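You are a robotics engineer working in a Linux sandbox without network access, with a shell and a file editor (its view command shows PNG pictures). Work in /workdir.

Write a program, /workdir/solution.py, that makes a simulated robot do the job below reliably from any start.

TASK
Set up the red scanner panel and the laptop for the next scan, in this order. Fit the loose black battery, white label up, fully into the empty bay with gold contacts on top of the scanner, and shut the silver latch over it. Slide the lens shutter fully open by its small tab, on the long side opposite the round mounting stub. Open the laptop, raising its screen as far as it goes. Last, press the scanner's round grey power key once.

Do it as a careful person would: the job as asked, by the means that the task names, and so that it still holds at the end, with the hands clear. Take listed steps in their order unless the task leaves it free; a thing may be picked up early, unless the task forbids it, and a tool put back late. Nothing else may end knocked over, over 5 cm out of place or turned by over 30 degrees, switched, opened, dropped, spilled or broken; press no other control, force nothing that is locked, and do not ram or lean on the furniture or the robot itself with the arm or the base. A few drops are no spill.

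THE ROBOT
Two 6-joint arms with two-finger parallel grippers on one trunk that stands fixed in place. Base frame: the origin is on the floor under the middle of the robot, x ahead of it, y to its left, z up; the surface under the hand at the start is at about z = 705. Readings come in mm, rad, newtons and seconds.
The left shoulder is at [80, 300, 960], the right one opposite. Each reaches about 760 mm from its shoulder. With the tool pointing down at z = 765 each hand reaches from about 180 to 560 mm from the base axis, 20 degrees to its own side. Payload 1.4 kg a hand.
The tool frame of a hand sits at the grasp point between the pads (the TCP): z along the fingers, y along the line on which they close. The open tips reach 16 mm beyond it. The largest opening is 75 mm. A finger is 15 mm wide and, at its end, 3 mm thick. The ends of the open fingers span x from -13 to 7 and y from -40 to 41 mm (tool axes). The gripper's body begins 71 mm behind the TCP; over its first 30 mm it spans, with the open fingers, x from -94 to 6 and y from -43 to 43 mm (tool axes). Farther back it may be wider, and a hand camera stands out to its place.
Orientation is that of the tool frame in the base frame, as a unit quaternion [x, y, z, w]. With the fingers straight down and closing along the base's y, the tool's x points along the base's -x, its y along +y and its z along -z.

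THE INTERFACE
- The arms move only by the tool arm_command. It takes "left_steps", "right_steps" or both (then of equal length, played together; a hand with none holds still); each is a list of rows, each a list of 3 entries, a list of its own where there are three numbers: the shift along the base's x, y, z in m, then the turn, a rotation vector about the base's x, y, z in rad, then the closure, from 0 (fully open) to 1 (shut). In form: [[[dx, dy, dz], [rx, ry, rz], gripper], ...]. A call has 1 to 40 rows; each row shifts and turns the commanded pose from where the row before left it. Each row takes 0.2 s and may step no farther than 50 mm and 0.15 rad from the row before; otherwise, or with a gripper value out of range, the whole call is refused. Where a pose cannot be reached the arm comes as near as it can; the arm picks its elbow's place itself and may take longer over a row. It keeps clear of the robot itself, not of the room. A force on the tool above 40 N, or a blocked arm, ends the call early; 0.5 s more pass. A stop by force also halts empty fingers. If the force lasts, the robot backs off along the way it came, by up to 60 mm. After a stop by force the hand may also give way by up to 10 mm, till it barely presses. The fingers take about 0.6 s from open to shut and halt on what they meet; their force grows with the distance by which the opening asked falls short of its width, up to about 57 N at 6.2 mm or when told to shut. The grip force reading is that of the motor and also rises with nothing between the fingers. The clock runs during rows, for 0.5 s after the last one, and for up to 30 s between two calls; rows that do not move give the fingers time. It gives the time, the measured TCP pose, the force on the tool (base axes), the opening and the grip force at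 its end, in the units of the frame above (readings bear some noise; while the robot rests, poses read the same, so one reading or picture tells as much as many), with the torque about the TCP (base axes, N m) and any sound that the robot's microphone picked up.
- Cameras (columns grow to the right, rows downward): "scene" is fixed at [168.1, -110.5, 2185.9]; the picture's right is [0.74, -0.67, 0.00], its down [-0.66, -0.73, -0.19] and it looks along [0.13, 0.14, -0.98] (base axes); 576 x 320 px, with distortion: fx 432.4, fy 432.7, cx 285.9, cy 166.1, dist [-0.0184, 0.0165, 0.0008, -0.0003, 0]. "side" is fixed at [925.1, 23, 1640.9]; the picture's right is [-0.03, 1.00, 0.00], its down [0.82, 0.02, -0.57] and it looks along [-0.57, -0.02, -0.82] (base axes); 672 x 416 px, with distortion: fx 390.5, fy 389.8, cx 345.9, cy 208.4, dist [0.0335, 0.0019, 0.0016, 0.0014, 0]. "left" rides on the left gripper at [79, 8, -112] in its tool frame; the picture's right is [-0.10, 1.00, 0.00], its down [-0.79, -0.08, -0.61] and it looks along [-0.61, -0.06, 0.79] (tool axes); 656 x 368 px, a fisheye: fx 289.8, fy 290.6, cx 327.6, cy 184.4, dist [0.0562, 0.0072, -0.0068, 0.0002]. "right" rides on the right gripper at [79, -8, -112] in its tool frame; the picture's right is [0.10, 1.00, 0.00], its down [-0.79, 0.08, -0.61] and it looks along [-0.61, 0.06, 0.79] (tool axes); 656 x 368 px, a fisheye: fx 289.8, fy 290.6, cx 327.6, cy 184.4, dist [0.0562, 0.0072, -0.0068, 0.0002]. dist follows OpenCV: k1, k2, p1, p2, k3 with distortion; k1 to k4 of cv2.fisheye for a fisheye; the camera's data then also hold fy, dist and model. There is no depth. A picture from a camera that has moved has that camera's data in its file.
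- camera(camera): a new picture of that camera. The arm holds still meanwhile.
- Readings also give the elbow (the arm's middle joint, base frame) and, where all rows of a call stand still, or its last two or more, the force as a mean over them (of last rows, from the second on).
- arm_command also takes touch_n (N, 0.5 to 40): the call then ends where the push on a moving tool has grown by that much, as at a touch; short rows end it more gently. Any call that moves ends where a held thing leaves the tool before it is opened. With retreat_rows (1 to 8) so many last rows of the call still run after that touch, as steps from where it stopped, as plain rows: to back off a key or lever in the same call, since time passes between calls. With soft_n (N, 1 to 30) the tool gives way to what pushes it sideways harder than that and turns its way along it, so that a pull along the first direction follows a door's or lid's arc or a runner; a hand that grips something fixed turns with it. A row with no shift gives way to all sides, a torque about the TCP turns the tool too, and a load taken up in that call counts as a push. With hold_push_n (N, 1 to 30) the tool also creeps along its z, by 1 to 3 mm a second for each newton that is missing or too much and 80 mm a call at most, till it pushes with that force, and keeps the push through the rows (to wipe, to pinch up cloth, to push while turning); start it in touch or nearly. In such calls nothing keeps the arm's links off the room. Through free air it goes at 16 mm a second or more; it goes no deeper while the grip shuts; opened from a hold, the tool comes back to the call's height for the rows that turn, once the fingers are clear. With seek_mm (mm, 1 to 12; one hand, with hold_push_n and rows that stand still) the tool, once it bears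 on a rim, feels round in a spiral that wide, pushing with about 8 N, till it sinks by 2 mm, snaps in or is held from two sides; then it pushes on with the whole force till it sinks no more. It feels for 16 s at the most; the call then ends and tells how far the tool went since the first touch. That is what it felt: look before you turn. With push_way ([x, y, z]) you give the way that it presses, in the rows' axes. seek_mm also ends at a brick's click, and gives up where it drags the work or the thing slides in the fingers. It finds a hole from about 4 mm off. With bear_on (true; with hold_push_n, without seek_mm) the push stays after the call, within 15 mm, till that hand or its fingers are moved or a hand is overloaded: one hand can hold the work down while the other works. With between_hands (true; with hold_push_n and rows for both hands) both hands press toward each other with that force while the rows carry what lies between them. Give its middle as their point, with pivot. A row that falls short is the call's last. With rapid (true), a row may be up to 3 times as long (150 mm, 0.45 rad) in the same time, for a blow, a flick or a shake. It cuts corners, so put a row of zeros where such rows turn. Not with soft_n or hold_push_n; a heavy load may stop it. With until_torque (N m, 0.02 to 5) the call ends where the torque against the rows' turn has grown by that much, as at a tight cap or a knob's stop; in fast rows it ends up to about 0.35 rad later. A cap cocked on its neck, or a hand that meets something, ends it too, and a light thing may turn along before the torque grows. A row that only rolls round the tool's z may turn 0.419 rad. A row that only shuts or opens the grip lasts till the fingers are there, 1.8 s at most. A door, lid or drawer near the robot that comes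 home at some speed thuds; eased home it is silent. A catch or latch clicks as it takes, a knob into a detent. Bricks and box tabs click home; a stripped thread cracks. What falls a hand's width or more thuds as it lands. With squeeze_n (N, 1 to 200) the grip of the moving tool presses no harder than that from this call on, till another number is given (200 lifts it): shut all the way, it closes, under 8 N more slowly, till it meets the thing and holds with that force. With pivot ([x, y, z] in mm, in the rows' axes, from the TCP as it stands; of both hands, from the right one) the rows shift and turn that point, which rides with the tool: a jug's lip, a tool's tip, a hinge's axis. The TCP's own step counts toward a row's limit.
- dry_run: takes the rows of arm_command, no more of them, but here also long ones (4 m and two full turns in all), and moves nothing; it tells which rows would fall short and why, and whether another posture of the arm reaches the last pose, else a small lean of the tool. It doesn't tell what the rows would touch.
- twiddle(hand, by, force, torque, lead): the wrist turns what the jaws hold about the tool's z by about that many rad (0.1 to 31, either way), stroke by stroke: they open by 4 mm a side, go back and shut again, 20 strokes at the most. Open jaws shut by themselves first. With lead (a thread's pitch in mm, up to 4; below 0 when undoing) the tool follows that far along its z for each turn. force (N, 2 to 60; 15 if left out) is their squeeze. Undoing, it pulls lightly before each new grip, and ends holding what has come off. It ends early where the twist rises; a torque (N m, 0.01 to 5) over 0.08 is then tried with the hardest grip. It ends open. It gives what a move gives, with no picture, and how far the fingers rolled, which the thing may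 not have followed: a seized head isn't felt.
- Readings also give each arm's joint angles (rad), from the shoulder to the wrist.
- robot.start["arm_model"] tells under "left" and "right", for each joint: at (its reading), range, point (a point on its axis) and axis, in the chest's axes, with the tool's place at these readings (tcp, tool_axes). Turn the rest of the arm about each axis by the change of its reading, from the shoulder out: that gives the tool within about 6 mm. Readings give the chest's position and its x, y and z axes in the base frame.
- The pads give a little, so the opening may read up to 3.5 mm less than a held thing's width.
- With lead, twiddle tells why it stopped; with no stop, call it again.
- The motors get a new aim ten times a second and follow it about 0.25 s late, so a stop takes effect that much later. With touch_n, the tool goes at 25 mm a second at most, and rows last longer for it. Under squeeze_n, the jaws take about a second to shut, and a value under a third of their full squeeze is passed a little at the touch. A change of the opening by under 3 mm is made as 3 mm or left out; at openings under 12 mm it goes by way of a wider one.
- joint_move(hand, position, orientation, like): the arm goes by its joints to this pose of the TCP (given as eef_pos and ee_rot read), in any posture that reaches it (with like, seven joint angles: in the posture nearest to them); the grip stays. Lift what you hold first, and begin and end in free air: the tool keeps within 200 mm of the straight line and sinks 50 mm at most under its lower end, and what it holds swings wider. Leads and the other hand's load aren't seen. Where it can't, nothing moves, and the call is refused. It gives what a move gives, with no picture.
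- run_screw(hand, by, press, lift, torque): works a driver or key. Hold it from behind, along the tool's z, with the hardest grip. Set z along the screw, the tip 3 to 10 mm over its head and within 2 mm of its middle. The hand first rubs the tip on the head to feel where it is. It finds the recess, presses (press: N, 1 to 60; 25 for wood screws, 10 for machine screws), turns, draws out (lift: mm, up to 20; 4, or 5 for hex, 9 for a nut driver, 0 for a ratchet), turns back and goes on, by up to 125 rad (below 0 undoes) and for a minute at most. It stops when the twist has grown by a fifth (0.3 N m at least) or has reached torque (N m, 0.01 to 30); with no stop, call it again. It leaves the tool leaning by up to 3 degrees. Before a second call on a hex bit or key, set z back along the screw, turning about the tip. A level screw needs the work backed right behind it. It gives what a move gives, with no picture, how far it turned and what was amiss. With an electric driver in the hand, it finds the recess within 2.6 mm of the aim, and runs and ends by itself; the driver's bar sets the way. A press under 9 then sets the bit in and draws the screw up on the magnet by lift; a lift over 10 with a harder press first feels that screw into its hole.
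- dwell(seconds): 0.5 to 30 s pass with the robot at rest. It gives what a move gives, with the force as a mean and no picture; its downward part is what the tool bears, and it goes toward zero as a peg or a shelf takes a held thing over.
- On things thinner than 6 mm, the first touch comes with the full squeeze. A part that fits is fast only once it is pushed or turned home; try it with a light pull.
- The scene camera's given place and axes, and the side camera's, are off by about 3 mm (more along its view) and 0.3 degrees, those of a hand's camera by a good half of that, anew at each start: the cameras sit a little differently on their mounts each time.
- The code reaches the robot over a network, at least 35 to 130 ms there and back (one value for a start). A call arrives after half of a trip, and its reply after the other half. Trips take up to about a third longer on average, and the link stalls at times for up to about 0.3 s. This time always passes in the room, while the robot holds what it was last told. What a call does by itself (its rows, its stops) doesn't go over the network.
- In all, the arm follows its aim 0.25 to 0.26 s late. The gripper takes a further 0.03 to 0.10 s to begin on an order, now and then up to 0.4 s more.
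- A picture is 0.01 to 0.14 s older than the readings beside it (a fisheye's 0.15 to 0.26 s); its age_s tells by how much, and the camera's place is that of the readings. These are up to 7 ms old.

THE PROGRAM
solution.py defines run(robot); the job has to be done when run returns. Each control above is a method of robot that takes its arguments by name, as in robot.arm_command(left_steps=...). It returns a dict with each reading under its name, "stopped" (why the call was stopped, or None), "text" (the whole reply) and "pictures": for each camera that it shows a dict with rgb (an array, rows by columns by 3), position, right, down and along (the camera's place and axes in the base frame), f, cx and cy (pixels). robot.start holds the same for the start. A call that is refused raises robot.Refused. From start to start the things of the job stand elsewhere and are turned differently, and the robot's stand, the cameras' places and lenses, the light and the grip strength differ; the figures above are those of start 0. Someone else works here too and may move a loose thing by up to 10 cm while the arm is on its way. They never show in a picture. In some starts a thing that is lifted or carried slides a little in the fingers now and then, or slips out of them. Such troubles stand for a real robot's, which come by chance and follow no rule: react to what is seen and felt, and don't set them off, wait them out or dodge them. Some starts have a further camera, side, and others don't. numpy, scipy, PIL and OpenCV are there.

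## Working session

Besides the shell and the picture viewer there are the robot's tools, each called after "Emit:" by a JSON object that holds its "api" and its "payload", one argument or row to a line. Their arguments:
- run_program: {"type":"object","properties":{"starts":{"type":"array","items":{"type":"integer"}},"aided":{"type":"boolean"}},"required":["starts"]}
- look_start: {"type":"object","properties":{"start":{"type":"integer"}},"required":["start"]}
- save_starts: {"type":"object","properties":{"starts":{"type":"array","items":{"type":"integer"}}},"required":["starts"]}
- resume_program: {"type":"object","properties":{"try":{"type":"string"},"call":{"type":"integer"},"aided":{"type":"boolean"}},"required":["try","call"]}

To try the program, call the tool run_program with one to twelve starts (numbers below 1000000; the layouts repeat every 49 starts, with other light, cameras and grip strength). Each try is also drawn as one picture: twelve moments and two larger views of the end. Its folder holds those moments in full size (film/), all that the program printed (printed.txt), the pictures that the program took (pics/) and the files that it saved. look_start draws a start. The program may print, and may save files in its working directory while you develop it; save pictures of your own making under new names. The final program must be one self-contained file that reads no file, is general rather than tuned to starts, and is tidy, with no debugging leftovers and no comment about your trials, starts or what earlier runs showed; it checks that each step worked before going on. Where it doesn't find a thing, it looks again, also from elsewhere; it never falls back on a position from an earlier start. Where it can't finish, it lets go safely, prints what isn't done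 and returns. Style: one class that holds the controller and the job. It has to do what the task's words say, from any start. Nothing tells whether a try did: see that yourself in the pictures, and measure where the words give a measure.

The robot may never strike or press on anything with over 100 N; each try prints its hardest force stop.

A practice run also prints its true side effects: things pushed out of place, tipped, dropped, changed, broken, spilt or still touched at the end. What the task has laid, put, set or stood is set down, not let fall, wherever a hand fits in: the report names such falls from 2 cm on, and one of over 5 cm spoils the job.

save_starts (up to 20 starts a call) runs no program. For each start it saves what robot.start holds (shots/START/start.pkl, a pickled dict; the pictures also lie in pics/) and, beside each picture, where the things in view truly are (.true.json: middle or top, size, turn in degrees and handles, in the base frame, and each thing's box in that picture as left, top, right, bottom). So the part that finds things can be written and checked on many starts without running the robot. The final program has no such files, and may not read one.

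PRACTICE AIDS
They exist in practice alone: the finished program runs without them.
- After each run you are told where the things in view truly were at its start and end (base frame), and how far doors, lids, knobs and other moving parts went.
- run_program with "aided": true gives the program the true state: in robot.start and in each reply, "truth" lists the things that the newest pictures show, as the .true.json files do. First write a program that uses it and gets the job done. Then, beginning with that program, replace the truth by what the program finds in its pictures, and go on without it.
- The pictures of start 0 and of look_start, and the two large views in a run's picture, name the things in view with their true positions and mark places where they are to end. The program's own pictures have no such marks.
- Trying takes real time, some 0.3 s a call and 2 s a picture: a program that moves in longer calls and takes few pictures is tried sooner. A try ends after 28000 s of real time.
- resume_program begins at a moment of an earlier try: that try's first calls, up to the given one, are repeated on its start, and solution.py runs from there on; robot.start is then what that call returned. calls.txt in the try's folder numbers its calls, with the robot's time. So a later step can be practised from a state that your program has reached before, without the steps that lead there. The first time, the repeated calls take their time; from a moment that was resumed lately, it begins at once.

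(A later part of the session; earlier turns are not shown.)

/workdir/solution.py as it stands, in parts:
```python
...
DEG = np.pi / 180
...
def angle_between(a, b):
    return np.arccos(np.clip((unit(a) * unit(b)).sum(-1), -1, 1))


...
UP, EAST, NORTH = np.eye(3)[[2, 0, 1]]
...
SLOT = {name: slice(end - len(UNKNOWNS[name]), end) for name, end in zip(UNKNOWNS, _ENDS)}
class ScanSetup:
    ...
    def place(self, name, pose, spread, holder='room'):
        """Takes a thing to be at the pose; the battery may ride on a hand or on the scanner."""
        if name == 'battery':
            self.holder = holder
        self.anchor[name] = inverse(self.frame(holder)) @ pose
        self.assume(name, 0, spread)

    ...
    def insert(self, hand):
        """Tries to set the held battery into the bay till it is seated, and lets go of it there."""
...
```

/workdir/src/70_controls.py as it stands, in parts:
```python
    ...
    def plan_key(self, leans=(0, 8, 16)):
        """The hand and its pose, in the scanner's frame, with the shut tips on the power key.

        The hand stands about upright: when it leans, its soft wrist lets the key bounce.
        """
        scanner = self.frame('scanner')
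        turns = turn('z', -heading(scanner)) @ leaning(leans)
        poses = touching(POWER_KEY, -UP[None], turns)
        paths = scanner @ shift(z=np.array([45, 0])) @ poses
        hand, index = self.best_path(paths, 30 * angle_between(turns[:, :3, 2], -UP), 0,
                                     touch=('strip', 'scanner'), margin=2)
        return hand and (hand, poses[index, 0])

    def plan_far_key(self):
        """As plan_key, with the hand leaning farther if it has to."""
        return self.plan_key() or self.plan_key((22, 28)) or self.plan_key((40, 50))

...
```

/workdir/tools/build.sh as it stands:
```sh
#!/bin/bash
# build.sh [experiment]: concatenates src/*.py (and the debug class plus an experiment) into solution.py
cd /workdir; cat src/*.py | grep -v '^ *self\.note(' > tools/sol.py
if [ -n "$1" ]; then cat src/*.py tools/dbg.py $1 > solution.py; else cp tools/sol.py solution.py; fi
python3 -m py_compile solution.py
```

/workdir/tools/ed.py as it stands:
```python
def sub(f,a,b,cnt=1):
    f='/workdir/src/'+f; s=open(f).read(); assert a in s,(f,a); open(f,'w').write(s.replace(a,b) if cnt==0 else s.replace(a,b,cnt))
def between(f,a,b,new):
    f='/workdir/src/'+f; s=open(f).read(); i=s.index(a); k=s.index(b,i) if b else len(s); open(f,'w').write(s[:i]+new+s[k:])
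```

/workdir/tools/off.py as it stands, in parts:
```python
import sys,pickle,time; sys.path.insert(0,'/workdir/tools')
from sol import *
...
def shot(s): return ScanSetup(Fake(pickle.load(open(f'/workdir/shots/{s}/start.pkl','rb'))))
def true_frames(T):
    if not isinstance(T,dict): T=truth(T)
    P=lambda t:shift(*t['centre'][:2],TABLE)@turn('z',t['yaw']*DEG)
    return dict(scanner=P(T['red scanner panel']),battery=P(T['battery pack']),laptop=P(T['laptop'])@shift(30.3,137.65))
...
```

```bash
cd /workdir && python3 - <<'E'
import sys; sys.path.insert(0,'/workdir/tools')
from ed import *
sub('70_controls.py',"touch=('strip', 'scanner'), margin=2)","touch=('strip', 'scanner'), margin=2, loads=-7 * UP)")
sub('70_controls.py',"The hand stands about upright: when it leans, its soft wrist lets the key bounce.","The hand stands about upright, on the stiffer arm: a soft wrist or arm lets the key bounce.")
E
tools/build.sh && python3 -c "import solution; print('ok')" && awk 'length>120' solution.py; cat > v/t_key3.py <<'E'
for s in (8,23,24,39,34,17):
    j=shot(s); T=true_frames(s)
    for n in ('scanner','laptop'): j.place(n,T[n],[0]*6)
    j.state[SLOT['lid']]=130*DEG; j.state[SLOT['latch']]=90*DEG
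    p=j.plan_far_key(); print(s,p and (p[0],angle_between(p[1][:3,2],-UP)/DEG))
E
tools/py < v/t_key3.py; cp solution.py plain_1845.py
```

```text
ok
8 ('right', np.float64(40.00000000013659))
23 ('right', np.float64(0.00011459665254114654))
24 ('left', np.float64(16.000000000399655))
39 ('left', np.float64(16.000000000399655))
34 ('right', np.float64(16.000000000399655))
17 ('right', np.float64(40.00000000013657))
```

Emit:
{"api": "run_program", "payload": {
  "starts": [612,613,614,615,616,617,618,619,620,621,622,623]
}}

```text
start 612: the program ran to its end; ended at 213 s after 169 calls; force stops 0; side effects: none; picture: runs/077_start612/film.png
truly, at the start (base frame, mm): red scanner panel middle [481.0, 19.0, 755.0], turned 121.0 degrees; battery latch middle [442.0, -19.0, 811.0], turned to 90.0 degrees (shut 0.0, open 90.0); lens shutter middle [427.0, 133.0, 742.0], slid to 0.0 (shut 0.0, open 34.0); laptop lid middle [563.0, 549.0, 815.0], turned to 30.0 degrees (shut 0.0, open 110.0); scanner power key middle [605.0, 49.0, 775.0], slid to -0.0 (shut 0.0, open 2.0); battery pack middle [212.0, 283.0, 720.0], turned -45.0 degrees; laptop space key middle [497.0, 561.0, 738.0], slid to -0.0 (shut 0.0, open 2.0); laptop middle [527.0, 553.0, 725.0], turned -42.0 degrees; laptop enter key middle [624.0, 496.0, 738.0], slid to -0.0 (shut 0.0, open 2.0); scanner scan key middle [571.0, 28.0, 775.0], slid to -0.0 (shut 0.0, open 2.0); laptop escape key middle [475.0, 710.0, 738.0], slid to -0.0 (shut 0.0, open 2.0)
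truly, at the end (base frame, mm): red scanner panel middle [480.0, 19.0, 755.0], turned 121.0 degrees; battery latch middle [430.0, -63.0, 811.0], turned to 0.0 degrees (shut 0.0, open 90.0); lens shutter middle [397.0, 116.0, 742.0], slid to 34.0 (shut 0.0, open 34.0); laptop lid middle [702.0, 701.0, 848.0], turned to 129.9 degrees (shut 0.0, open 110.0); scanner power key middle [605.0, 48.0, 775.0], slid to -0.0 (shut 0.0, open 2.0); laptop space key middle [497.0, 562.0, 738.0], slid to -0.0 (shut 0.0, open 2.0)
truly, parts that move: battery latch turns from 0 (shut) to 90 (open) degrees: 90 at the start, -0 to 90 on the way, 0 at the end; lens shutter slides from 0 (shut) to 34 (open) mm: 0 at the start, 0 to 34 on the way, 34 at the end; laptop lid turns from 0 (shut) to 110 (open) degrees: 30 at the start, 30 to 130 on the way, 129.9 at the end; scanner power key slides from 0 (shut) to 2 (open) mm: -0 at the start, -0 to 1.5 on the way, -0 at the end; laptop space key slides from 0 (shut) to 2 (open) mm: -0 at the start, -0 to -0 on the way, -0 at the end; laptop enter key slides from 0 (shut) to 2 (open) mm: -0 at the start, -0 to -0 on the way, -0 at the end; scanner scan key slides from 0 (shut) to 2 (open) mm: -0 at the start, -0 to -0 on the way, -0 at the end; laptop escape key slides from 0 (shut) to 2 (open) mm: -0 at the start, -0 to -0 on the way, -0 at the end
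All is done.

start 613: the program ran to its end; ended at 468 s after 338 calls; force stops 5, the hardest at 40 N; side effects: none; picture: runs/077_start613/film.png
truly, at the start (base frame, mm): red scanner panel middle [349.0, -71.0, 755.0], turned 91.0 degrees; battery latch middle [297.0, -85.0, 811.0], turned to 90.0 degrees (shut 0.0, open 90.0); lens shutter middle [359.0, 54.0, 742.0], slid to 0.0 (shut 0.0, open 34.0); laptop lid middle [737.0, 140.0, 815.0], turned to 30.0 degrees (shut 0.0, open 110.0); scanner power key middle [472.0, -108.0, 775.0], slid to -0.0 (shut 0.0, open 2.0); battery pack middle [300.0, 200.0, 720.0], turned -90.0 degrees; scanner scan key middle [432.0, -109.0, 775.0], slid to -0.0 (shut 0.0, open 2.0); laptop space key middle [698.0, 196.0, 738.0], slid to -0.0 (shut 0.0, open 2.0); laptop middle [714.0, 168.0, 725.0], turned -87.0 degrees; laptop escape key middle [788.0, 316.0, 738.0], slid to -0.0 (shut 0.0, open 2.0); laptop cord middle [616.0, 431.0, 540.0]; laptop enter key middle [742.0, 60.0, 738.0], slid to -0.0 (shut 0.0, open 2.0)
truly, at the end (base frame, mm): red scanner panel middle [349.0, -72.0, 755.0], turned 91.0 degrees; battery latch middle [265.0, -118.0, 811.0], turned to 0.0 degrees (shut 0.0, open 90.0); lens shutter middle [325.0, 53.0, 742.0], slid to 34.0 (shut 0.0, open 34.0); laptop lid middle [936.0, 170.0, 848.0], turned to 130.0 degrees (shut 0.0, open 110.0); scanner power key middle [472.0, -108.0, 775.0], slid to -0.0 (shut 0.0, open 2.0); battery pack middle [245.0, -119.0, 789.0], turned 91.0 degrees
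truly, parts that move: battery latch turns from 0 (shut) to 90 (open) degrees: 90 at the start, -0 to 90 on the way, 0 at the end; lens shutter slides from 0 (shut) to 34 (open) mm: 0 at the start, 0 to 34 on the way, 34 at the end; laptop lid turns from 0 (shut) to 110 (open) degrees: 30 at the start, 29.6 to 130 on the way, 130 at the end; scanner power key slides from 0 (shut) to 2 (open) mm: -0 at the start, -0 to 1.5 on the way, -0 at the end; scanner scan key slides from 0 (shut) to 2 (open) mm: -0 at the start, -0 to -0 on the way, -0 at the end; laptop space key slides from 0 (shut) to 2 (open) mm: -0 at the start, -0 to -0 on the way, -0 at the end; laptop escape key slides from 0 (shut) to 2 (open) mm: -0 at the start, -0 to -0 on the way, -0 at the end; laptop enter key slides from 0 (shut) to 2 (open) mm: -0 at the start, -0 to -0 on the way, -0 at the end
Mishap: the battery does not go into the bay
All is done.

start 614: the program ran to its end; ended at 410 s after 277 calls; force stops 4, the hardest at 40 N; side effects: none; picture: runs/077_start614/film.png
truly, at the start (base frame, mm): red scanner panel middle [341.0, -87.0, 755.0], turned -140.0 degrees; battery latch middle [385.0, -119.0, 811.0], turned to 90.0 degrees (shut 0.0, open 90.0); lens shutter middle [237.0, -158.0, 742.0], slid to 0.0 (shut 0.0, open 34.0); laptop lid middle [737.0, 140.0, 815.0], turned to 30.0 degrees (shut 0.0, open 110.0); scanner power key middle [293.0, 32.0, 775.0], slid to -0.0 (shut 0.0, open 2.0); battery pack middle [300.0, 200.0, 720.0], turned -90.0 degrees; scanner scan key middle [319.0, 1.0, 775.0], slid to -0.0 (shut 0.0, open 2.0); laptop space key middle [698.0, 196.0, 738.0], slid to -0.0 (shut 0.0, open 2.0); laptop middle [714.0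, 168.0, 725.0], turned -87.0 degrees; laptop cord middle [616.0, 431.0, 540.0]; laptop enter key middle [742.0, 60.0, 738.0], slid to -0.0 (shut 0.0, open 2.0)
truly, at the end (base frame, mm): red scanner panel middle [342.0, -87.0, 755.0], turned -140.0 degrees; battery latch middle [430.0, -123.0, 811.0], turned to 0.0 degrees (shut 0.0, open 90.0); lens shutter middle [259.0, -184.0, 742.0], slid to 34.0 (shut 0.0, open 34.0); laptop lid middle [946.0, 159.0, 848.0], turned to 130.0 degrees (shut 0.0, open 110.0); scanner power key middle [293.0, 32.0, 775.0], slid to -0.0 (shut 0.0, open 2.0)
truly, parts that move: battery latch turns from 0 (shut) to 90 (open) degrees: 90 at the start, -0 to 90 on the way, 0 at the end; lens shutter slides from 0 (shut) to 34 (open) mm: 0 at the start, 0 to 34 on the way, 34 at the end; laptop lid turns from 0 (shut) to 110 (open) degrees: 30 at the start, 29.6 to 130 on the way, 130 at the end; scanner power key slides from 0 (shut) to 2 (open) mm: -0 at the start, -0 to 1.5 on the way, -0 at the end; scanner scan key slides from 0 (shut) to 2 (open) mm: -0 at the start, -0 to -0 on the way, -0 at the end; laptop space key slides from 0 (shut) to 2 (open) mm: -0 at the start, -0 to -0 on the way, -0 at the end; laptop enter key slides from 0 (shut) to 2 (open) mm: -0 at the start, -0 to -0 on the way, -0 at the end; laptop power key slides from 0 (shut) to 2 (open) mm: -0 at the start, -0 to -0 on the way, -0 at the end
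All is done.

start 615: the program ran to its end; ended at 484 s after 322 calls; force stops 5, the hardest at 40 N; side effects: none; picture: runs/077_start615/film.png
truly, at the start (base frame, mm): red scanner panel middle [668.0, -145.0, 755.0], turned 12.0 degrees; battery latch middle [646.0, -96.0, 811.0], turned to 90.0 degrees (shut 0.0, open 90.0); lens shutter middle [794.0, -133.0, 742.0], slid to 0.0 (shut 0.0, open 34.0); laptop lid middle [510.0, 287.0, 815.0], turned to 30.0 degrees (shut 0.0, open 110.0); scanner power key middle [654.0, -272.0, 775.0], slid to -0.0 (shut 0.0, open 2.0); laptop space key middle [454.0, 248.0, 738.0], slid to -0.0 (shut 0.0, open 2.0); laptop middle [482.0, 264.0, 725.0], turned 3.0 degrees; battery pack middle [450.0, -150.0, 720.0], turned 0.0 degrees; laptop enter key middle [590.0, 292.0, 738.0], slid to -0.0 (shut 0.0, open 2.0); scanner scan key middle [646.0, -233.0, 775.0], slid to -0.0 (shut 0.0, open 2.0); keyboard middle [507.0, 588.0, 798.0], turned 0.0 degrees; keyboard enter key middle [581.0, 575.0, 807.0], slid to -0.0 (shut 0.0, open 2.0); laptop cord middle [219.0, 166.0, 540.0]; computer mouse middle [751.0, 563.0, 802.0], turned 8.0 degrees
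truly, at the end (base frame, mm): red scanner panel middle [668.0, -135.0, 755.0], turned 12.0 degrees; battery latch middle [606.0, -62.0, 811.0], turned to -0.0 degrees (shut 0.0, open 90.0); lens shutter middle [786.0, -88.0, 742.0], slid to 34.0 (shut 0.0, open 34.0); laptop lid middle [501.0, 492.0, 848.0], turned to 130.0 degrees (shut 0.0, open 110.0); scanner power key middle [656.0, -263.0, 775.0], slid to -0.0 (shut 0.0, open 2.0); laptop escape key middle [334.0, 338.0, 738.0], slid to -0.0 (shut 0.0, open 2.0); keyboard middle [507.0, 588.0, 798.0], turned 0.0 degrees; monitor middle [561.0, 769.0, 1022.0], turned -10.0 degrees
truly, parts that move: battery latch turns from 0 (shut) to 90 (open) degrees: 90 at the start, -0 to 90 on the way, -0 at the end; lens shutter slides from 0 (shut) to 34 (open) mm: 0 at the start, 0 to 34 on the way, 34 at the end; laptop lid turns from 0 (shut) to 110 (open) degrees: 30 at the start, 27.7 to 130 on the way, 130 at the end; scanner power key slides from 0 (shut) to 2 (open) mm: -0 at the start, -0 to 1.5 on the way, -0 at the end; laptop space key slides from 0 (shut) to 2 (open) mm: -0 at the start, -0 to -0 on the way, -0 at the end; laptop enter key slides from 0 (shut) to 2 (open) mm: -0 at the start, -0 to -0 on the way, -0 at the end; scanner scan key slides from 0 (shut) to 2 (open) mm: -0 at the start, -0 to -0 on the way, -0 at the end; keyboard enter key slides from 0 (shut) to 2 (open) mm: -0 at the start, -0 to -0 on the way, -0 at the end
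Mishap: the right hand has met something
Mishap: the right hand has met something
All is done.

start 616: the program ran to its end; ended at 337 s after 238 calls; force stops 3, the hardest at 40 N; side effects: none; picture: runs/077_start616/film.png
truly, at the start (base frame, mm): red scanner panel middle [312.0, -233.0, 755.0], turned -5.0 degrees; battery latch middle [305.0, -180.0, 811.0], turned to 90.0 degrees (shut 0.0, open 90.0); lens shutter middle [435.0, -258.0, 742.0], slid to 0.0 (shut 0.0, open 34.0); laptop lid middle [737.0, 90.0, 815.0], turned to 30.0 degrees (shut 0.0, open 110.0); scanner power key middle [261.0, -351.0, 775.0], slid to -0.0 (shut 0.0, open 2.0); scanner scan key middle [264.0, -311.0, 775.0], slid to -0.0 (shut 0.0, open 2.0); battery pack middle [300.0, 150.0, 720.0], turned -90.0 degrees; laptop space key middle [698.0, 146.0, 738.0], slid to -0.0 (shut 0.0, open 2.0); laptop middle [714.0, 118.0, 725.0], turned -87.0 degrees; laptop cord middle [616.0, 381.0, 540.0]; laptop escape key middle [788.0, 266.0, 738.0], slid to -0.0 (shut 0.0, open 2.0); laptop plug middle [660.0, 352.0, 550.0], turned 180.0 degrees
truly, at the end (base frame, mm): red scanner panel middle [312.0, -233.0, 755.0], turned -5.0 degrees; battery latch middle [275.0, -144.0, 811.0], turned to 0.0 degrees (shut 0.0, open 90.0); lens shutter middle [439.0, -225.0, 742.0], slid to 34.0 (shut 0.0, open 34.0); laptop lid middle [942.0, 81.0, 848.0], turned to 130.0 degrees (shut 0.0, open 110.0); scanner power key middle [261.0, -351.0, 775.0], slid to -0.0 (shut 0.0, open 2.0); scanner scan key middle [264.0, -311.0, 775.0], slid to -0.0 (shut 0.0, open 2.0); battery pack middle [277.0, -124.0, 789.0], turned -5.0 degrees
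truly, parts that move: battery latch turns from 0 (shut) to 90 (open) degrees: 90 at the start, -0 to 90 on the way, 0 at the end; lens shutter slides from 0 (shut) to 34 (open) mm: 0 at the start, 0 to 34 on the way, 34 at the end; laptop lid turns from 0 (shut) to 110 (open) degrees: 30 at the start, 28.5 to 130 on the way, 130 at the end; scanner power key slides from 0 (shut) to 2 (open) mm: -0 at the start, -0 to 1.5 on the way, -0 at the end; scanner scan key slides from 0 (shut) to 2 (open) mm: -0 at the start, -0 to -0 on the way, -0 at the end; laptop space key slides from 0 (shut) to 2 (open) mm: -0 at the start, -0 to -0 on the way, -0 at the end; laptop escape key slides from 0 (shut) to 2 (open) mm: -0 at the start, -0 to -0 on the way, -0 at the end; laptop enter key slides from 0 (shut) to 2 (open) mm: -0 at the start, -0 to -0 on the way, -0 at the end
All is done.

start 617: the program ran to its end; ended at 606 s after 366 calls; force stops 2, the hardest at 40 N; side effects: none; picture: runs/077_start617/film.png
truly, at the start (base frame, mm): red scanner panel middle [701.0, -149.0, 755.0], turned 164.0 degrees; battery latch middle [699.0, -203.0, 811.0], turned to 90.0 degrees (shut 0.0, open 90.0); lens shutter middle [584.0, -102.0, 742.0], slid to 0.0 (shut 0.0, open 34.0); laptop lid middle [510.0, 287.0, 815.0], turned to 30.0 degrees (shut 0.0, open 110.0); scanner power key middle [773.0, -42.0, 775.0], slid to -0.0 (shut 0.0, open 2.0); laptop space key middle [454.0, 248.0, 738.0], slid to -0.0 (shut 0.0, open 2.0); laptop middle [482.0, 264.0, 725.0], turned 3.0 degrees; battery pack middle [450.0, -150.0, 720.0], turned 0.0 degrees; laptop enter key middle [590.0, 292.0, 738.0], slid to -0.0 (shut 0.0, open 2.0); keyboard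 middle [507.0, 588.0, 798.0], turned 0.0 degrees; laptop power key middle [684.0, 384.0, 738.0], slid to -0.0 (shut 0.0, open 2.0); keyboard enter key middle [581.0, 575.0, 807.0], slid to -0.0 (shut 0.0, open 2.0); laptop cord middle [219.0, 166.0, 540.0]; scanner scan key middle [762.0, -81.0, 775.0], slid to -0.0 (shut 0.0, open 2.0)
truly, at the end (base frame, mm): red scanner panel middle [687.0, -144.0, 755.0], turned 152.0 degrees; battery latch middle [687.0, -240.0, 811.0], turned to 0.0 degrees (shut 0.0, open 90.0); lens shutter middle [566.0, -104.0, 742.0], slid to 34.0 (shut 0.0, open 34.0); laptop lid middle [501.0, 492.0, 848.0], turned to 130.0 degrees (shut 0.0, open 110.0); scanner power key middle [779.0, -55.0, 775.0], slid to -0.0 (shut 0.0, open 2.0); laptop escape key middle [334.0, 338.0, 738.0], slid to -0.0 (shut 0.0, open 2.0); keyboard middle [507.0, 588.0, 798.0], turned 0.0 degrees; monitor middle [561.0, 769.0, 1022.0], turned -10.0 degrees
truly, parts that move: battery latch turns from 0 (shut) to 90 (open) degrees: 90 at the start, -0 to 90 on the way, 0 at the end; lens shutter slides from 0 (shut) to 34 (open) mm: 0 at the start, 0 to 34 on the way, 34 at the end; laptop lid turns from 0 (shut) to 110 (open) degrees: 30 at the start, 29.3 to 130 on the way, 130 at the end; scanner power key slides from 0 (shut) to 2 (open) mm: -0 at the start, -0 to 1.5 on the way, -0 at the end; laptop space key slides from 0 (shut) to 2 (open) mm: -0 at the start, -0 to -0 on the way, -0 at the end; laptop enter key slides from 0 (shut) to 2 (open) mm: -0 at the start, -0 to -0 on the way, -0 at the end; laptop power key slides from 0 (shut) to 2 (open) mm: -0 at the start, -0 to -0 on the way, -0 at the end; keyboard enter key slides from 0 (shut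) to 2 (open) mm: -0 at the start, -0 to -0 on the way, -0 at the end
All is done.

start 618: the program ran to its end; ended at 241 s after 189 calls; force stops 0; side effects: none; picture: runs/077_start618/film.png
truly, at the start (base frame, mm): red scanner panel middle [399.0, 76.0, 755.0], turned -111.0 degrees; battery latch middle [452.0, 68.0, 811.0], turned to 90.0 degrees (shut 0.0, open 90.0); lens shutter middle [341.0, -36.0, 742.0], slid to 0.0 (shut 0.0, open 34.0); laptop lid middle [563.0, 549.0, 815.0], turned to 30.0 degrees (shut 0.0, open 110.0); scanner power key middle [300.0, 157.0, 775.0], slid to -0.0 (shut 0.0, open 2.0); scanner scan key middle [337.0, 143.0, 775.0], slid to -0.0 (shut 0.0, open 2.0); battery pack middle [212.0, 283.0, 720.0], turned -45.0 degrees; laptop space key middle [497.0, 561.0, 738.0], slid to -0.0 (shut 0.0, open 2.0); laptop middle [527.0, 553.0, 725.0], turned -42.0 degrees; laptop enter key middle [624.0, 496.0, 738.0], slid to -0.0 (shut 0.0, open 2.0); laptop power key middle [755.0, 495.0, 738.0], slid to -0.0 (shut 0.0, open 2.0); laptop escape key middle [475.0, 710.0, 738.0], slid to -0.0 (shut 0.0, open 2.0)
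truly, at the end (base frame, mm): red scanner panel middle [399.0, 76.0, 755.0], turned -111.0 degrees; battery latch middle [494.0, 87.0, 811.0], turned to 0.0 degrees (shut 0.0, open 90.0); lens shutter middle [373.0, -48.0, 742.0], slid to 34.0 (shut 0.0, open 34.0); laptop lid middle [702.0, 701.0, 848.0], turned to 129.9 degrees (shut 0.0, open 110.0); scanner power key middle [300.0, 157.0, 775.0], slid to -0.0 (shut 0.0, open 2.0); laptop space key middle [497.0, 562.0, 738.0], slid to -0.0 (shut 0.0, open 2.0)
truly, parts that move: battery latch turns from 0 (shut) to 90 (open) degrees: 90 at the start, -0 to 90 on the way, 0 at the end; lens shutter slides from 0 (shut) to 34 (open) mm: 0 at the start, 0 to 34 on the way, 34 at the end; laptop lid turns from 0 (shut) to 110 (open) degrees: 30 at the start, 30 to 130 on the way, 129.9 at the end; scanner power key slides from 0 (shut) to 2 (open) mm: -0 at the start, -0 to 1.5 on the way, -0 at the end; scanner scan key slides from 0 (shut) to 2 (open) mm: -0 at the start, -0 to -0 on the way, -0 at the end; laptop space key slides from 0 (shut) to 2 (open) mm: -0 at the start, -0 to -0 on the way, -0 at the end; laptop enter key slides from 0 (shut) to 2 (open) mm: -0 at the start, -0 to -0 on the way, -0 at the end; laptop power key slides from 0 (shut) to 2 (open) mm: -0 at the start, -0 to -0 on the way, -0 at the end
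All is done.

start 619: the program ran to its end; ended at 355 s after 242 calls; force stops 4, the hardest at 40 N; side effects: none; picture: runs/077_start619/film.png
truly, at the start (base frame, mm): red scanner panel middle [339.0, -122.0, 755.0], turned -163.0 degrees; battery latch middle [366.0, -169.0, 811.0], turned to 90.0 degrees (shut 0.0, open 90.0); lens shutter middle [215.0, -147.0, 742.0], slid to 0.0 (shut 0.0, open 34.0); laptop lid middle [737.0, 140.0, 815.0], turned to 30.0 degrees (shut 0.0, open 110.0); scanner power key middle [340.0, 6.0, 775.0], slid to -0.0 (shut 0.0, open 2.0); battery pack middle [300.0, 200.0, 720.0], turned -90.0 degrees; scanner scan key middle [352.0, -32.0, 775.0], slid to -0.0 (shut 0.0, open 2.0); laptop space key middle [698.0, 196.0, 738.0], slid to -0.0 (shut 0.0, open 2.0); laptop middle [714.0, 168.0, 725.0], turned -87.0 degrees; laptop cord middle [616.0, 431.0, 540.0]
truly, at the end (base frame, mm): red scanner panel middle [339.0, -122.0, 755.0], turned -163.0 degrees; battery latch middle [407.0, -190.0, 811.0], turned to 0.0 degrees (shut 0.0, open 90.0); lens shutter middle [226.0, -180.0, 742.0], slid to 34.0 (shut 0.0, open 34.0); laptop lid middle [945.0, 163.0, 848.0], turned to 130.0 degrees (shut 0.0, open 110.0); scanner power key middle [340.0, 6.0, 775.0], slid to -0.0 (shut 0.0, open 2.0); battery pack middle [413.0, -209.0, 789.0], turned -163.0 degrees
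truly, parts that move: battery latch turns from 0 (shut) to 90 (open) degrees: 90 at the start, 0 to 90 on the way, 0 at the end; lens shutter slides from 0 (shut) to 34 (open) mm: 0 at the start, 0 to 34 on the way, 34 at the end; laptop lid turns from 0 (shut) to 110 (open) degrees: 30 at the start, 29.5 to 130 on the way, 130 at the end; scanner power key slides from 0 (shut) to 2 (open) mm: -0 at the start, -0 to 1.5 on the way, -0 at the end; scanner scan key slides from 0 (shut) to 2 (open) mm: -0 at the start, -0 to -0 on the way, -0 at the end; laptop space key slides from 0 (shut) to 2 (open) mm: -0 at the start, -0 to -0 on the way, -0 at the end; laptop enter key slides from 0 (shut) to 2 (open) mm: -0 at the start, -0 to -0 on the way, -0 at the end; laptop escape key slides from 0 (shut) to 2 (open) mm: -0 at the start, -0 to -0 on the way, -0 at the end
All is done.

start 620: the program ran to its end; ended at 241 s after 180 calls; force stops 1, the hardest at 40 N; side effects: none; picture: runs/077_start620/film.png
truly, at the start (base frame, mm): red scanner panel middle [436.0, 154.0, 755.0], turned -150.0 degrees; battery latch middle [473.0, 115.0, 811.0], turned to 90.0 degrees (shut 0.0, open 90.0); lens shutter middle [321.0, 102.0, 742.0], slid to 0.0 (shut 0.0, open 34.0); laptop lid middle [563.0, 620.0, 815.0], turned to 30.0 degrees (shut 0.0, open 110.0); scanner power key middle [409.0, 279.0, 775.0], slid to -0.0 (shut 0.0, open 2.0); scanner scan key middle [429.0, 245.0, 775.0], slid to -0.0 (shut 0.0, open 2.0); battery pack middle [212.0, 354.0, 720.0], turned -45.0 degrees; laptop space key middle [497.0, 632.0, 738.0], slid to -0.0 (shut 0.0, open 2.0); laptop middle [527.0, 624.0, 725.0], turned -42.0 degrees; laptop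 enter key middle [624.0, 567.0, 738.0], slid to -0.0 (shut 0.0, open 2.0)
truly, at the end (base frame, mm): red scanner panel middle [436.0, 154.0, 755.0], turned -150.0 degrees; battery latch middle [518.0, 103.0, 811.0], turned to 0.0 degrees (shut 0.0, open 90.0); lens shutter middle [338.0, 73.0, 742.0], slid to 34.0 (shut 0.0, open 34.0); laptop lid middle [704.0, 772.0, 848.0], turned to 129.9 degrees (shut 0.0, open 110.0); scanner power key middle [409.0, 279.0, 775.0], slid to -0.0 (shut 0.0, open 2.0); scanner scan key middle [429.0, 245.0, 775.0], slid to -0.0 (shut 0.0, open 2.0)
truly, parts that move: battery latch turns from 0 (shut) to 90 (open) degrees: 90 at the start, -0 to 90 on the way, 0 at the end; lens shutter slides from 0 (shut) to 34 (open) mm: 0 at the start, 0 to 34 on the way, 34 at the end; laptop lid turns from 0 (shut) to 110 (open) degrees: 30 at the start, 30 to 130 on the way, 129.9 at the end; scanner power key slides from 0 (shut) to 2 (open) mm: -0 at the start, -0 to 1.5 on the way, -0 at the end; scanner scan key slides from 0 (shut) to 2 (open) mm: -0 at the start, -0 to -0 on the way, -0 at the end; laptop space key slides from 0 (shut) to 2 (open) mm: -0 at the start, -0 to -0 on the way, -0 at the end; laptop enter key slides from 0 (shut) to 2 (open) mm: -0 at the start, -0 to -0 on the way, -0 at the end; laptop escape key slides from 0 (shut) to 2 (open) mm: -0 at the start, -0 to -0 on the way, -0 at the end
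All is done.

start 621: the program ran to its end; ended at 234 s after 179 calls; force stops 0; side effects: none; picture: runs/077_start621/film.png
truly, at the start (base frame, mm): red scanner panel middle [438.0, 97.0, 755.0], turned 97.0 degrees; battery latch middle [387.0, 78.0, 811.0], turned to 90.0 degrees (shut 0.0, open 90.0); lens shutter middle [435.0, 223.0, 742.0], slid to 0.0 (shut 0.0, open 34.0); laptop lid middle [563.0, 549.0, 815.0], turned to 30.0 degrees (shut 0.0, open 110.0); scanner power key middle [564.0, 72.0, 775.0], slid to -0.0 (shut 0.0, open 2.0); battery pack middle [212.0, 283.0, 720.0], turned -45.0 degrees; scanner scan key middle [524.0, 68.0, 775.0], slid to -0.0 (shut 0.0, open 2.0); laptop space key middle [497.0, 561.0, 738.0], slid to -0.0 (shut 0.0, open 2.0); laptop middle [527.0, 553.0, 725.0], turned -42.0 degrees; laptop enter key middle [624.0, 496.0, 738.0], slid to -0.0 (shut 0.0, open 2.0); laptop escape key middle [475.0, 710.0, 738.0], slid to -0.0 (shut 0.0, open 2.0)
truly, at the end (base frame, mm): red scanner panel middle [438.0, 97.0, 755.0], turned 97.0 degrees; battery latch middle [359.0, 42.0, 811.0], turned to 0.0 degrees (shut 0.0, open 90.0); lens shutter middle [402.0, 219.0, 742.0], slid to 34.0 (shut 0.0, open 34.0); laptop lid middle [702.0, 701.0, 848.0], turned to 129.8 degrees (shut 0.0, open 110.0); scanner power key middle [564.0, 73.0, 775.0], slid to -0.0 (shut 0.0, open 2.0); laptop space key middle [497.0, 562.0, 738.0], slid to -0.0 (shut 0.0, open 2.0)
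truly, parts that move: battery latch turns from 0 (shut) to 90 (open) degrees: 90 at the start, 0 to 90 on the way, 0 at the end; lens shutter slides from 0 (shut) to 34 (open) mm: 0 at the start, 0 to 34 on the way, 34 at the end; laptop lid turns from 0 (shut) to 110 (open) degrees: 30 at the start, 30 to 130 on the way, 129.8 at the end; scanner power key slides from 0 (shut) to 2 (open) mm: -0 at the start, -0 to 1.5 on the way, -0 at the end; scanner scan key slides from 0 (shut) to 2 (open) mm: -0 at the start, -0 to -0 on the way, -0 at the end; laptop space key slides from 0 (shut) to 2 (open) mm: -0 at the start, -0 to -0 on the way, -0 at the end; laptop enter key slides from 0 (shut) to 2 (open) mm: -0 at the start, -0 to -0 on the way, -0 at the end; laptop escape key slides from 0 (shut) to 2 (open) mm: -0 at the start, -0 to -0 on the way, -0 at the end
All is done.

start 622: the program ran to its end; ended at 478 s after 332 calls; force stops 0; side effects: none; picture: runs/077_start622/film.png
truly, at the start (base frame, mm): red scanner panel middle [608.0, -133.0, 755.0], turned -135.0 degrees; battery latch middle [654.0, -162.0, 811.0], turned to 90.0 degrees (shut 0.0, open 90.0); lens shutter middle [510.0, -213.0, 742.0], slid to 0.0 (shut 0.0, open 34.0); laptop lid middle [410.0, 287.0, 815.0], turned to 30.0 degrees (shut 0.0, open 110.0); scanner power key middle [550.0, -19.0, 775.0], slid to -0.0 (shut 0.0, open 2.0); laptop space key middle [354.0, 248.0, 738.0], slid to -0.0 (shut 0.0, open 2.0); laptop middle [382.0, 264.0, 725.0], turned 3.0 degrees; laptop enter key middle [490.0, 292.0, 738.0], slid to -0.0 (shut 0.0, open 2.0); battery pack middle [350.0, -150.0, 720.0], turned 0.0 degrees; laptop power key middle [584.0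, 384.0, 738.0], slid to -0.0 (shut 0.0, open 2.0); keyboard enter key middle [481.0, 575.0, 807.0], slid to -0.0 (shut 0.0, open 2.0); keyboard middle [407.0, 588.0, 798.0], turned 0.0 degrees; scanner scan key middle [578.0, -47.0, 775.0], slid to -0.0 (shut 0.0, open 2.0); computer mouse middle [651.0, 563.0, 802.0], turned 8.0 degrees; monitor middle [461.0, 769.0, 1022.0], turned -10.0 degrees; mouse cord middle [640.0, 667.0, 788.0]
truly, at the end (base frame, mm): red scanner panel middle [640.0, -141.0, 755.0], turned -143.0 degrees; battery latch middle [727.0, -182.0, 811.0], turned to 0.0 degrees (shut 0.0, open 90.0); lens shutter middle [553.0, -233.0, 742.0], slid to 33.9 (shut 0.0, open 34.0); laptop lid middle [401.0, 492.0, 848.0], turned to 130.0 degrees (shut 0.0, open 110.0); scanner power key middle [598.0, -20.0, 775.0], slid to -0.0 (shut 0.0, open 2.0); monitor middle [461.0, 769.0, 1022.0], turned -10.0 degrees; keyboard middle [407.0, 588.0, 798.0], turned 0.0 degrees; laptop escape key middle [234.0, 338.0, 738.0], slid to -0.0 (shut 0.0, open 2.0); laptop space key middle [354.0, 248.0, 738.0], slid to -0.0 (shut 0.0, open 2.0); video cord middle [292.0, 816.0, 790.0]; laptop middle [381.0, 264.0, 725.0], turned 3.0 degrees
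truly, parts that move: battery latch turns from 0 (shut) to 90 (open) degrees: 90 at the start, -0 to 90 on the way, 0 at the end; lens shutter slides from 0 (shut) to 34 (open) mm: 0 at the start, 0 to 34 on the way, 33.9 at the end; laptop lid turns from 0 (shut) to 110 (open) degrees: 30 at the start, 30 to 130 on the way, 130 at the end; scanner power key slides from 0 (shut) to 2 (open) mm: -0 at the start, -0 to 1.5 on the way, -0 at the end; laptop space key slides from 0 (shut) to 2 (open) mm: -0 at the start, -0 to -0 on the way, -0 at the end; laptop enter key slides from 0 (shut) to 2 (open) mm: -0 at the start, -0 to -0 on the way, -0 at the end; laptop power key slides from 0 (shut) to 2 (open) mm: -0 at the start, -0 to -0 on the way, -0 at the end; keyboard enter key slides from 0 (shut) to 2 (open) mm: -0 at the start, -0 to -0 on the way, -0 at the end
All is done.

start 623: the program ran to its end; ended at 382 s after 265 calls; force stops 5, the hardest at 40 N; side effects: none; picture: runs/077_start623/film.png
truly, at the start (base frame, mm): red scanner panel middle [301.0, -31.0, 755.0], turned -15.0 degrees; battery latch middle [303.0, 23.0, 811.0], turned to 90.0 degrees (shut 0.0, open 90.0); lens shutter middle [418.0, -77.0, 742.0], slid to 0.0 (shut 0.0, open 34.0); laptop lid middle [737.0, 140.0, 815.0], turned to 30.0 degrees (shut 0.0, open 110.0); scanner power key middle [230.0, -138.0, 775.0], slid to -0.0 (shut 0.0, open 2.0); battery pack middle [300.0, 200.0, 720.0], turned -90.0 degrees; scanner scan key middle [241.0, -100.0, 775.0], slid to -0.0 (shut 0.0, open 2.0); laptop space key middle [698.0, 196.0, 738.0], slid to -0.0 (shut 0.0, open 2.0); laptop middle [714.0, 168.0, 725.0], turned -87.0 degrees; laptop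 escape key middle [788.0, 316.0, 738.0], slid to -0.0 (shut 0.0, open 2.0); laptop cord middle [616.0, 431.0, 540.0]; laptop enter key middle [742.0, 60.0, 738.0], slid to -0.0 (shut 0.0, open 2.0)
truly, at the end (base frame, mm): red scanner panel middle [301.0, -31.0, 755.0], turned -15.0 degrees; battery latch middle [280.0, 62.0, 811.0], turned to 0.0 degrees (shut 0.0, open 90.0); lens shutter middle [427.0, -44.0, 742.0], slid to 34.0 (shut 0.0, open 34.0); laptop lid middle [937.0, 168.0, 848.0], turned to 130.0 degrees (shut 0.0, open 110.0); scanner power key middle [230.0, -138.0, 775.0], slid to -0.0 (shut 0.0, open 2.0)
truly, parts that move: battery latch turns from 0 (shut) to 90 (open) degrees: 90 at the start, -0 to 90 on the way, 0 at the end; lens shutter slides from 0 (shut) to 34 (open) mm: 0 at the start, 0 to 34 on the way, 34 at the end; laptop lid turns from 0 (shut) to 110 (open) degrees: 30 at the start, 24.8 to 130 on the way, 130 at the end; scanner power key slides from 0 (shut) to 2 (open) mm: -0 at the start, -0 to 1.5 on the way, -0 at the end; scanner scan key slides from 0 (shut) to 2 (open) mm: -0 at the start, -0 to -0 on the way, -0 at the end; laptop space key slides from 0 (shut) to 2 (open) mm: -0 at the start, -0 to -0 on the way, -0 at the end; laptop escape key slides from 0 (shut) to 2 (open) mm: -0 at the start, -0 to -0 on the way, -0 at the end; laptop enter key slides from 0 (shut) to 2 (open) mm: -0 at the start, -0 to -0 on the way, -0 at the end
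All is done.
```

```bash
cd /workdir && cat > v/t_end.py <<'E'
import glob
ims=[]
for s in range(612,624):
    f=sorted(glob.glob(f'/workdir/runs/077_start{s}/pics/*_[lr]*.png'))
    # the last hand picture before the put-back that shows the most blue
    best=None
    for g in f[-60:]:
        im=cv2.imread(g); b=im[...,0].astype(int)-im[...,2]; red=((im[...,2].astype(int)-im[...,1])>40).mean()
        sc=min(((b>30)&(im[...,1].astype(int)-im[...,2]>15)).mean(),0.004)*min(red,0.12)
        if best is None or sc>=best[0]: best=(sc,g,im)
    im=cv2.resize(best[2],None,fx=.68,fy=.68,interpolation=cv2.INTER_AREA); cv2.putText(im,'%d %s/%s'%(s,os.path.basename(best[1])[:3],os.path.basename(f[-1])[:3]),(5,15),0,.5,(0,255,255)); ims.append(im)
cv2.imwrite('/workdir/v/a.png',np.vstack([np.hstack(ims[i:i+3]) for i in range(0,12,3)]))
E
tools/py < v/t_end.py
```

```text
(no output)
```

View /workdir/v/a.png

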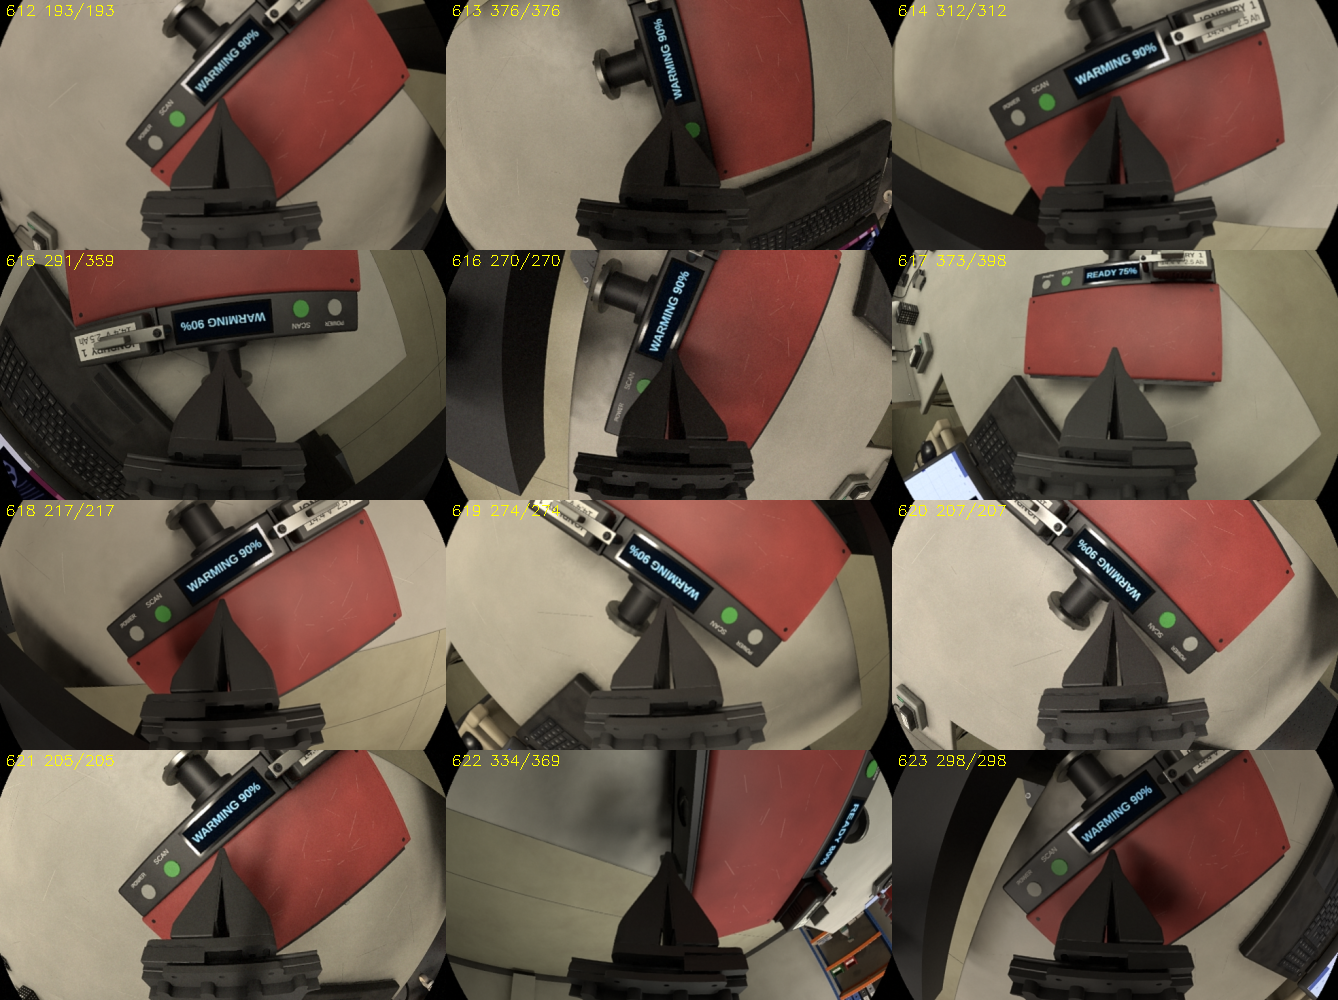

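View /workdir/runs/077_start615/film.png

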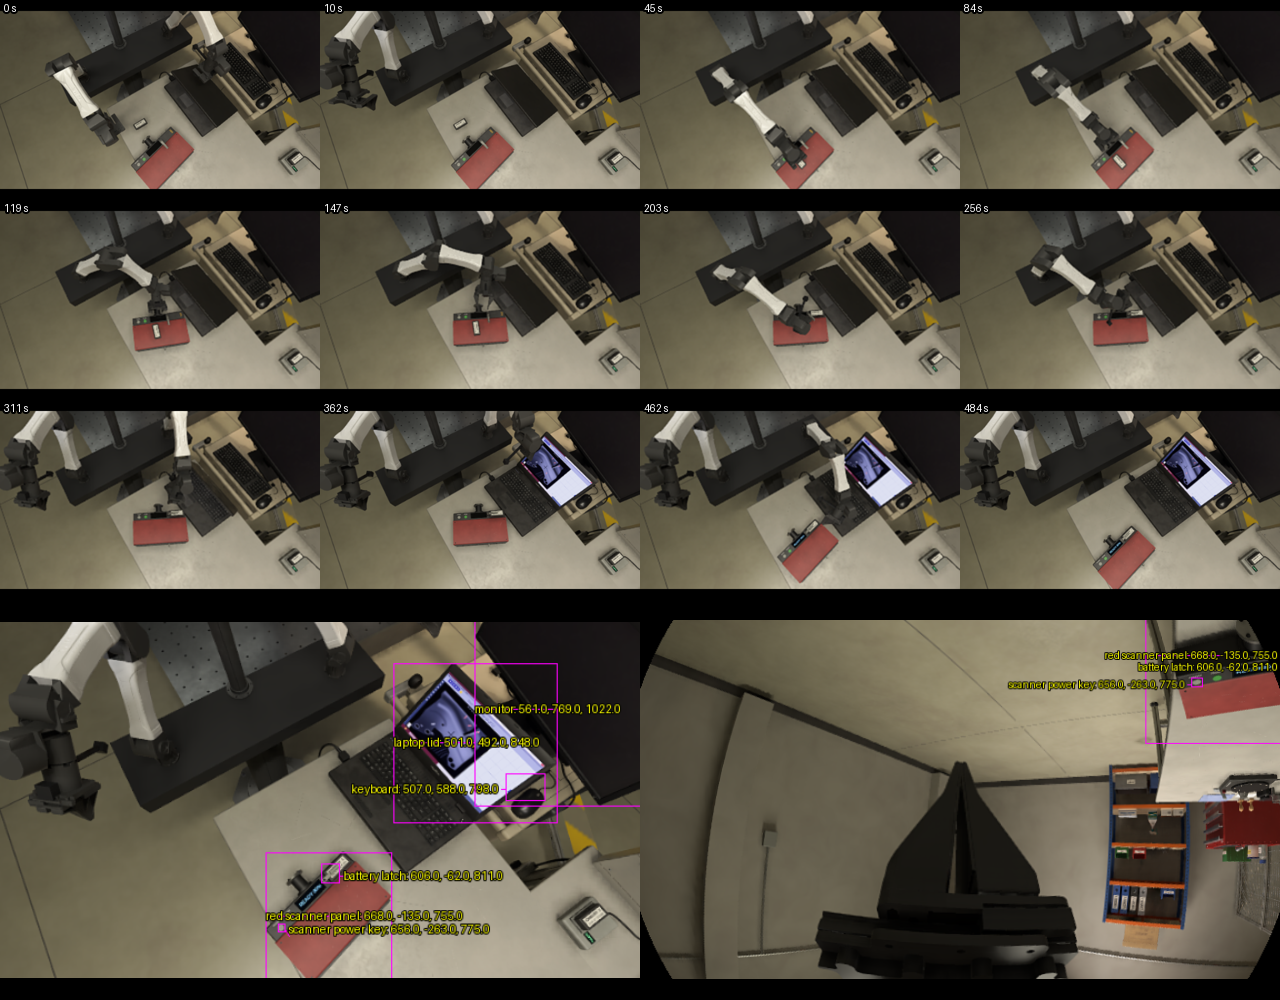

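```bash
cd /workdir; cmp solution.py plain_1845.py && echo same; python3 -c "import solution; print(hasattr(solution,'run'))"; wc -l solution.py; grep -n "open(\|truth\|np.load\|imwrite\|pickle" solution.py | head; ls -d */ | head -30; ls -d tries/077* runs/077* */077* 2>/dev/null | head -20
```

```text
same
True
2051 solution.py
__pycache__/
exp/
pics/
runs/
shots/
src/
src_bak_1130/
src_bak_1450/
src_bak_1700/
src_bak_1830/
start0/
tools/
v/
runs/077_start612
runs/077_start612
runs/077_start613
runs/077_start613
runs/077_start614
runs/077_start614
runs/077_start615
runs/077_start615
runs/077_start616
runs/077_start616
runs/077_start617
runs/077_start617
runs/077_start618
runs/077_start618
runs/077_start619
runs/077_start619
runs/077_start620
runs/077_start620
runs/077_start621
runs/077_start621
```

```bash
cd /workdir; ls runs/077_start612; for d in runs/077_start6*; do echo "== $d"; tail -n 6 $d/printed.txt | cut -c1-200; done
```

```text
calls.txt
film
film.png
pics
printed.txt
solution.py
== runs/077_start612
All is done.
== runs/077_start613
Mishap: the battery does not go into the bay
All is done.
== runs/077_start614
All is done.
== runs/077_start615
Mishap: the right hand has met something
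Mishap: the right hand has met something
All is done.
== runs/077_start616
All is done.
== runs/077_start617
All is done.
== runs/077_start618
All is done.
== runs/077_start619
All is done.
== runs/077_start620
All is done.
== runs/077_start621
All is done.
== runs/077_start622
All is done.
== runs/077_start623
All is done.
```

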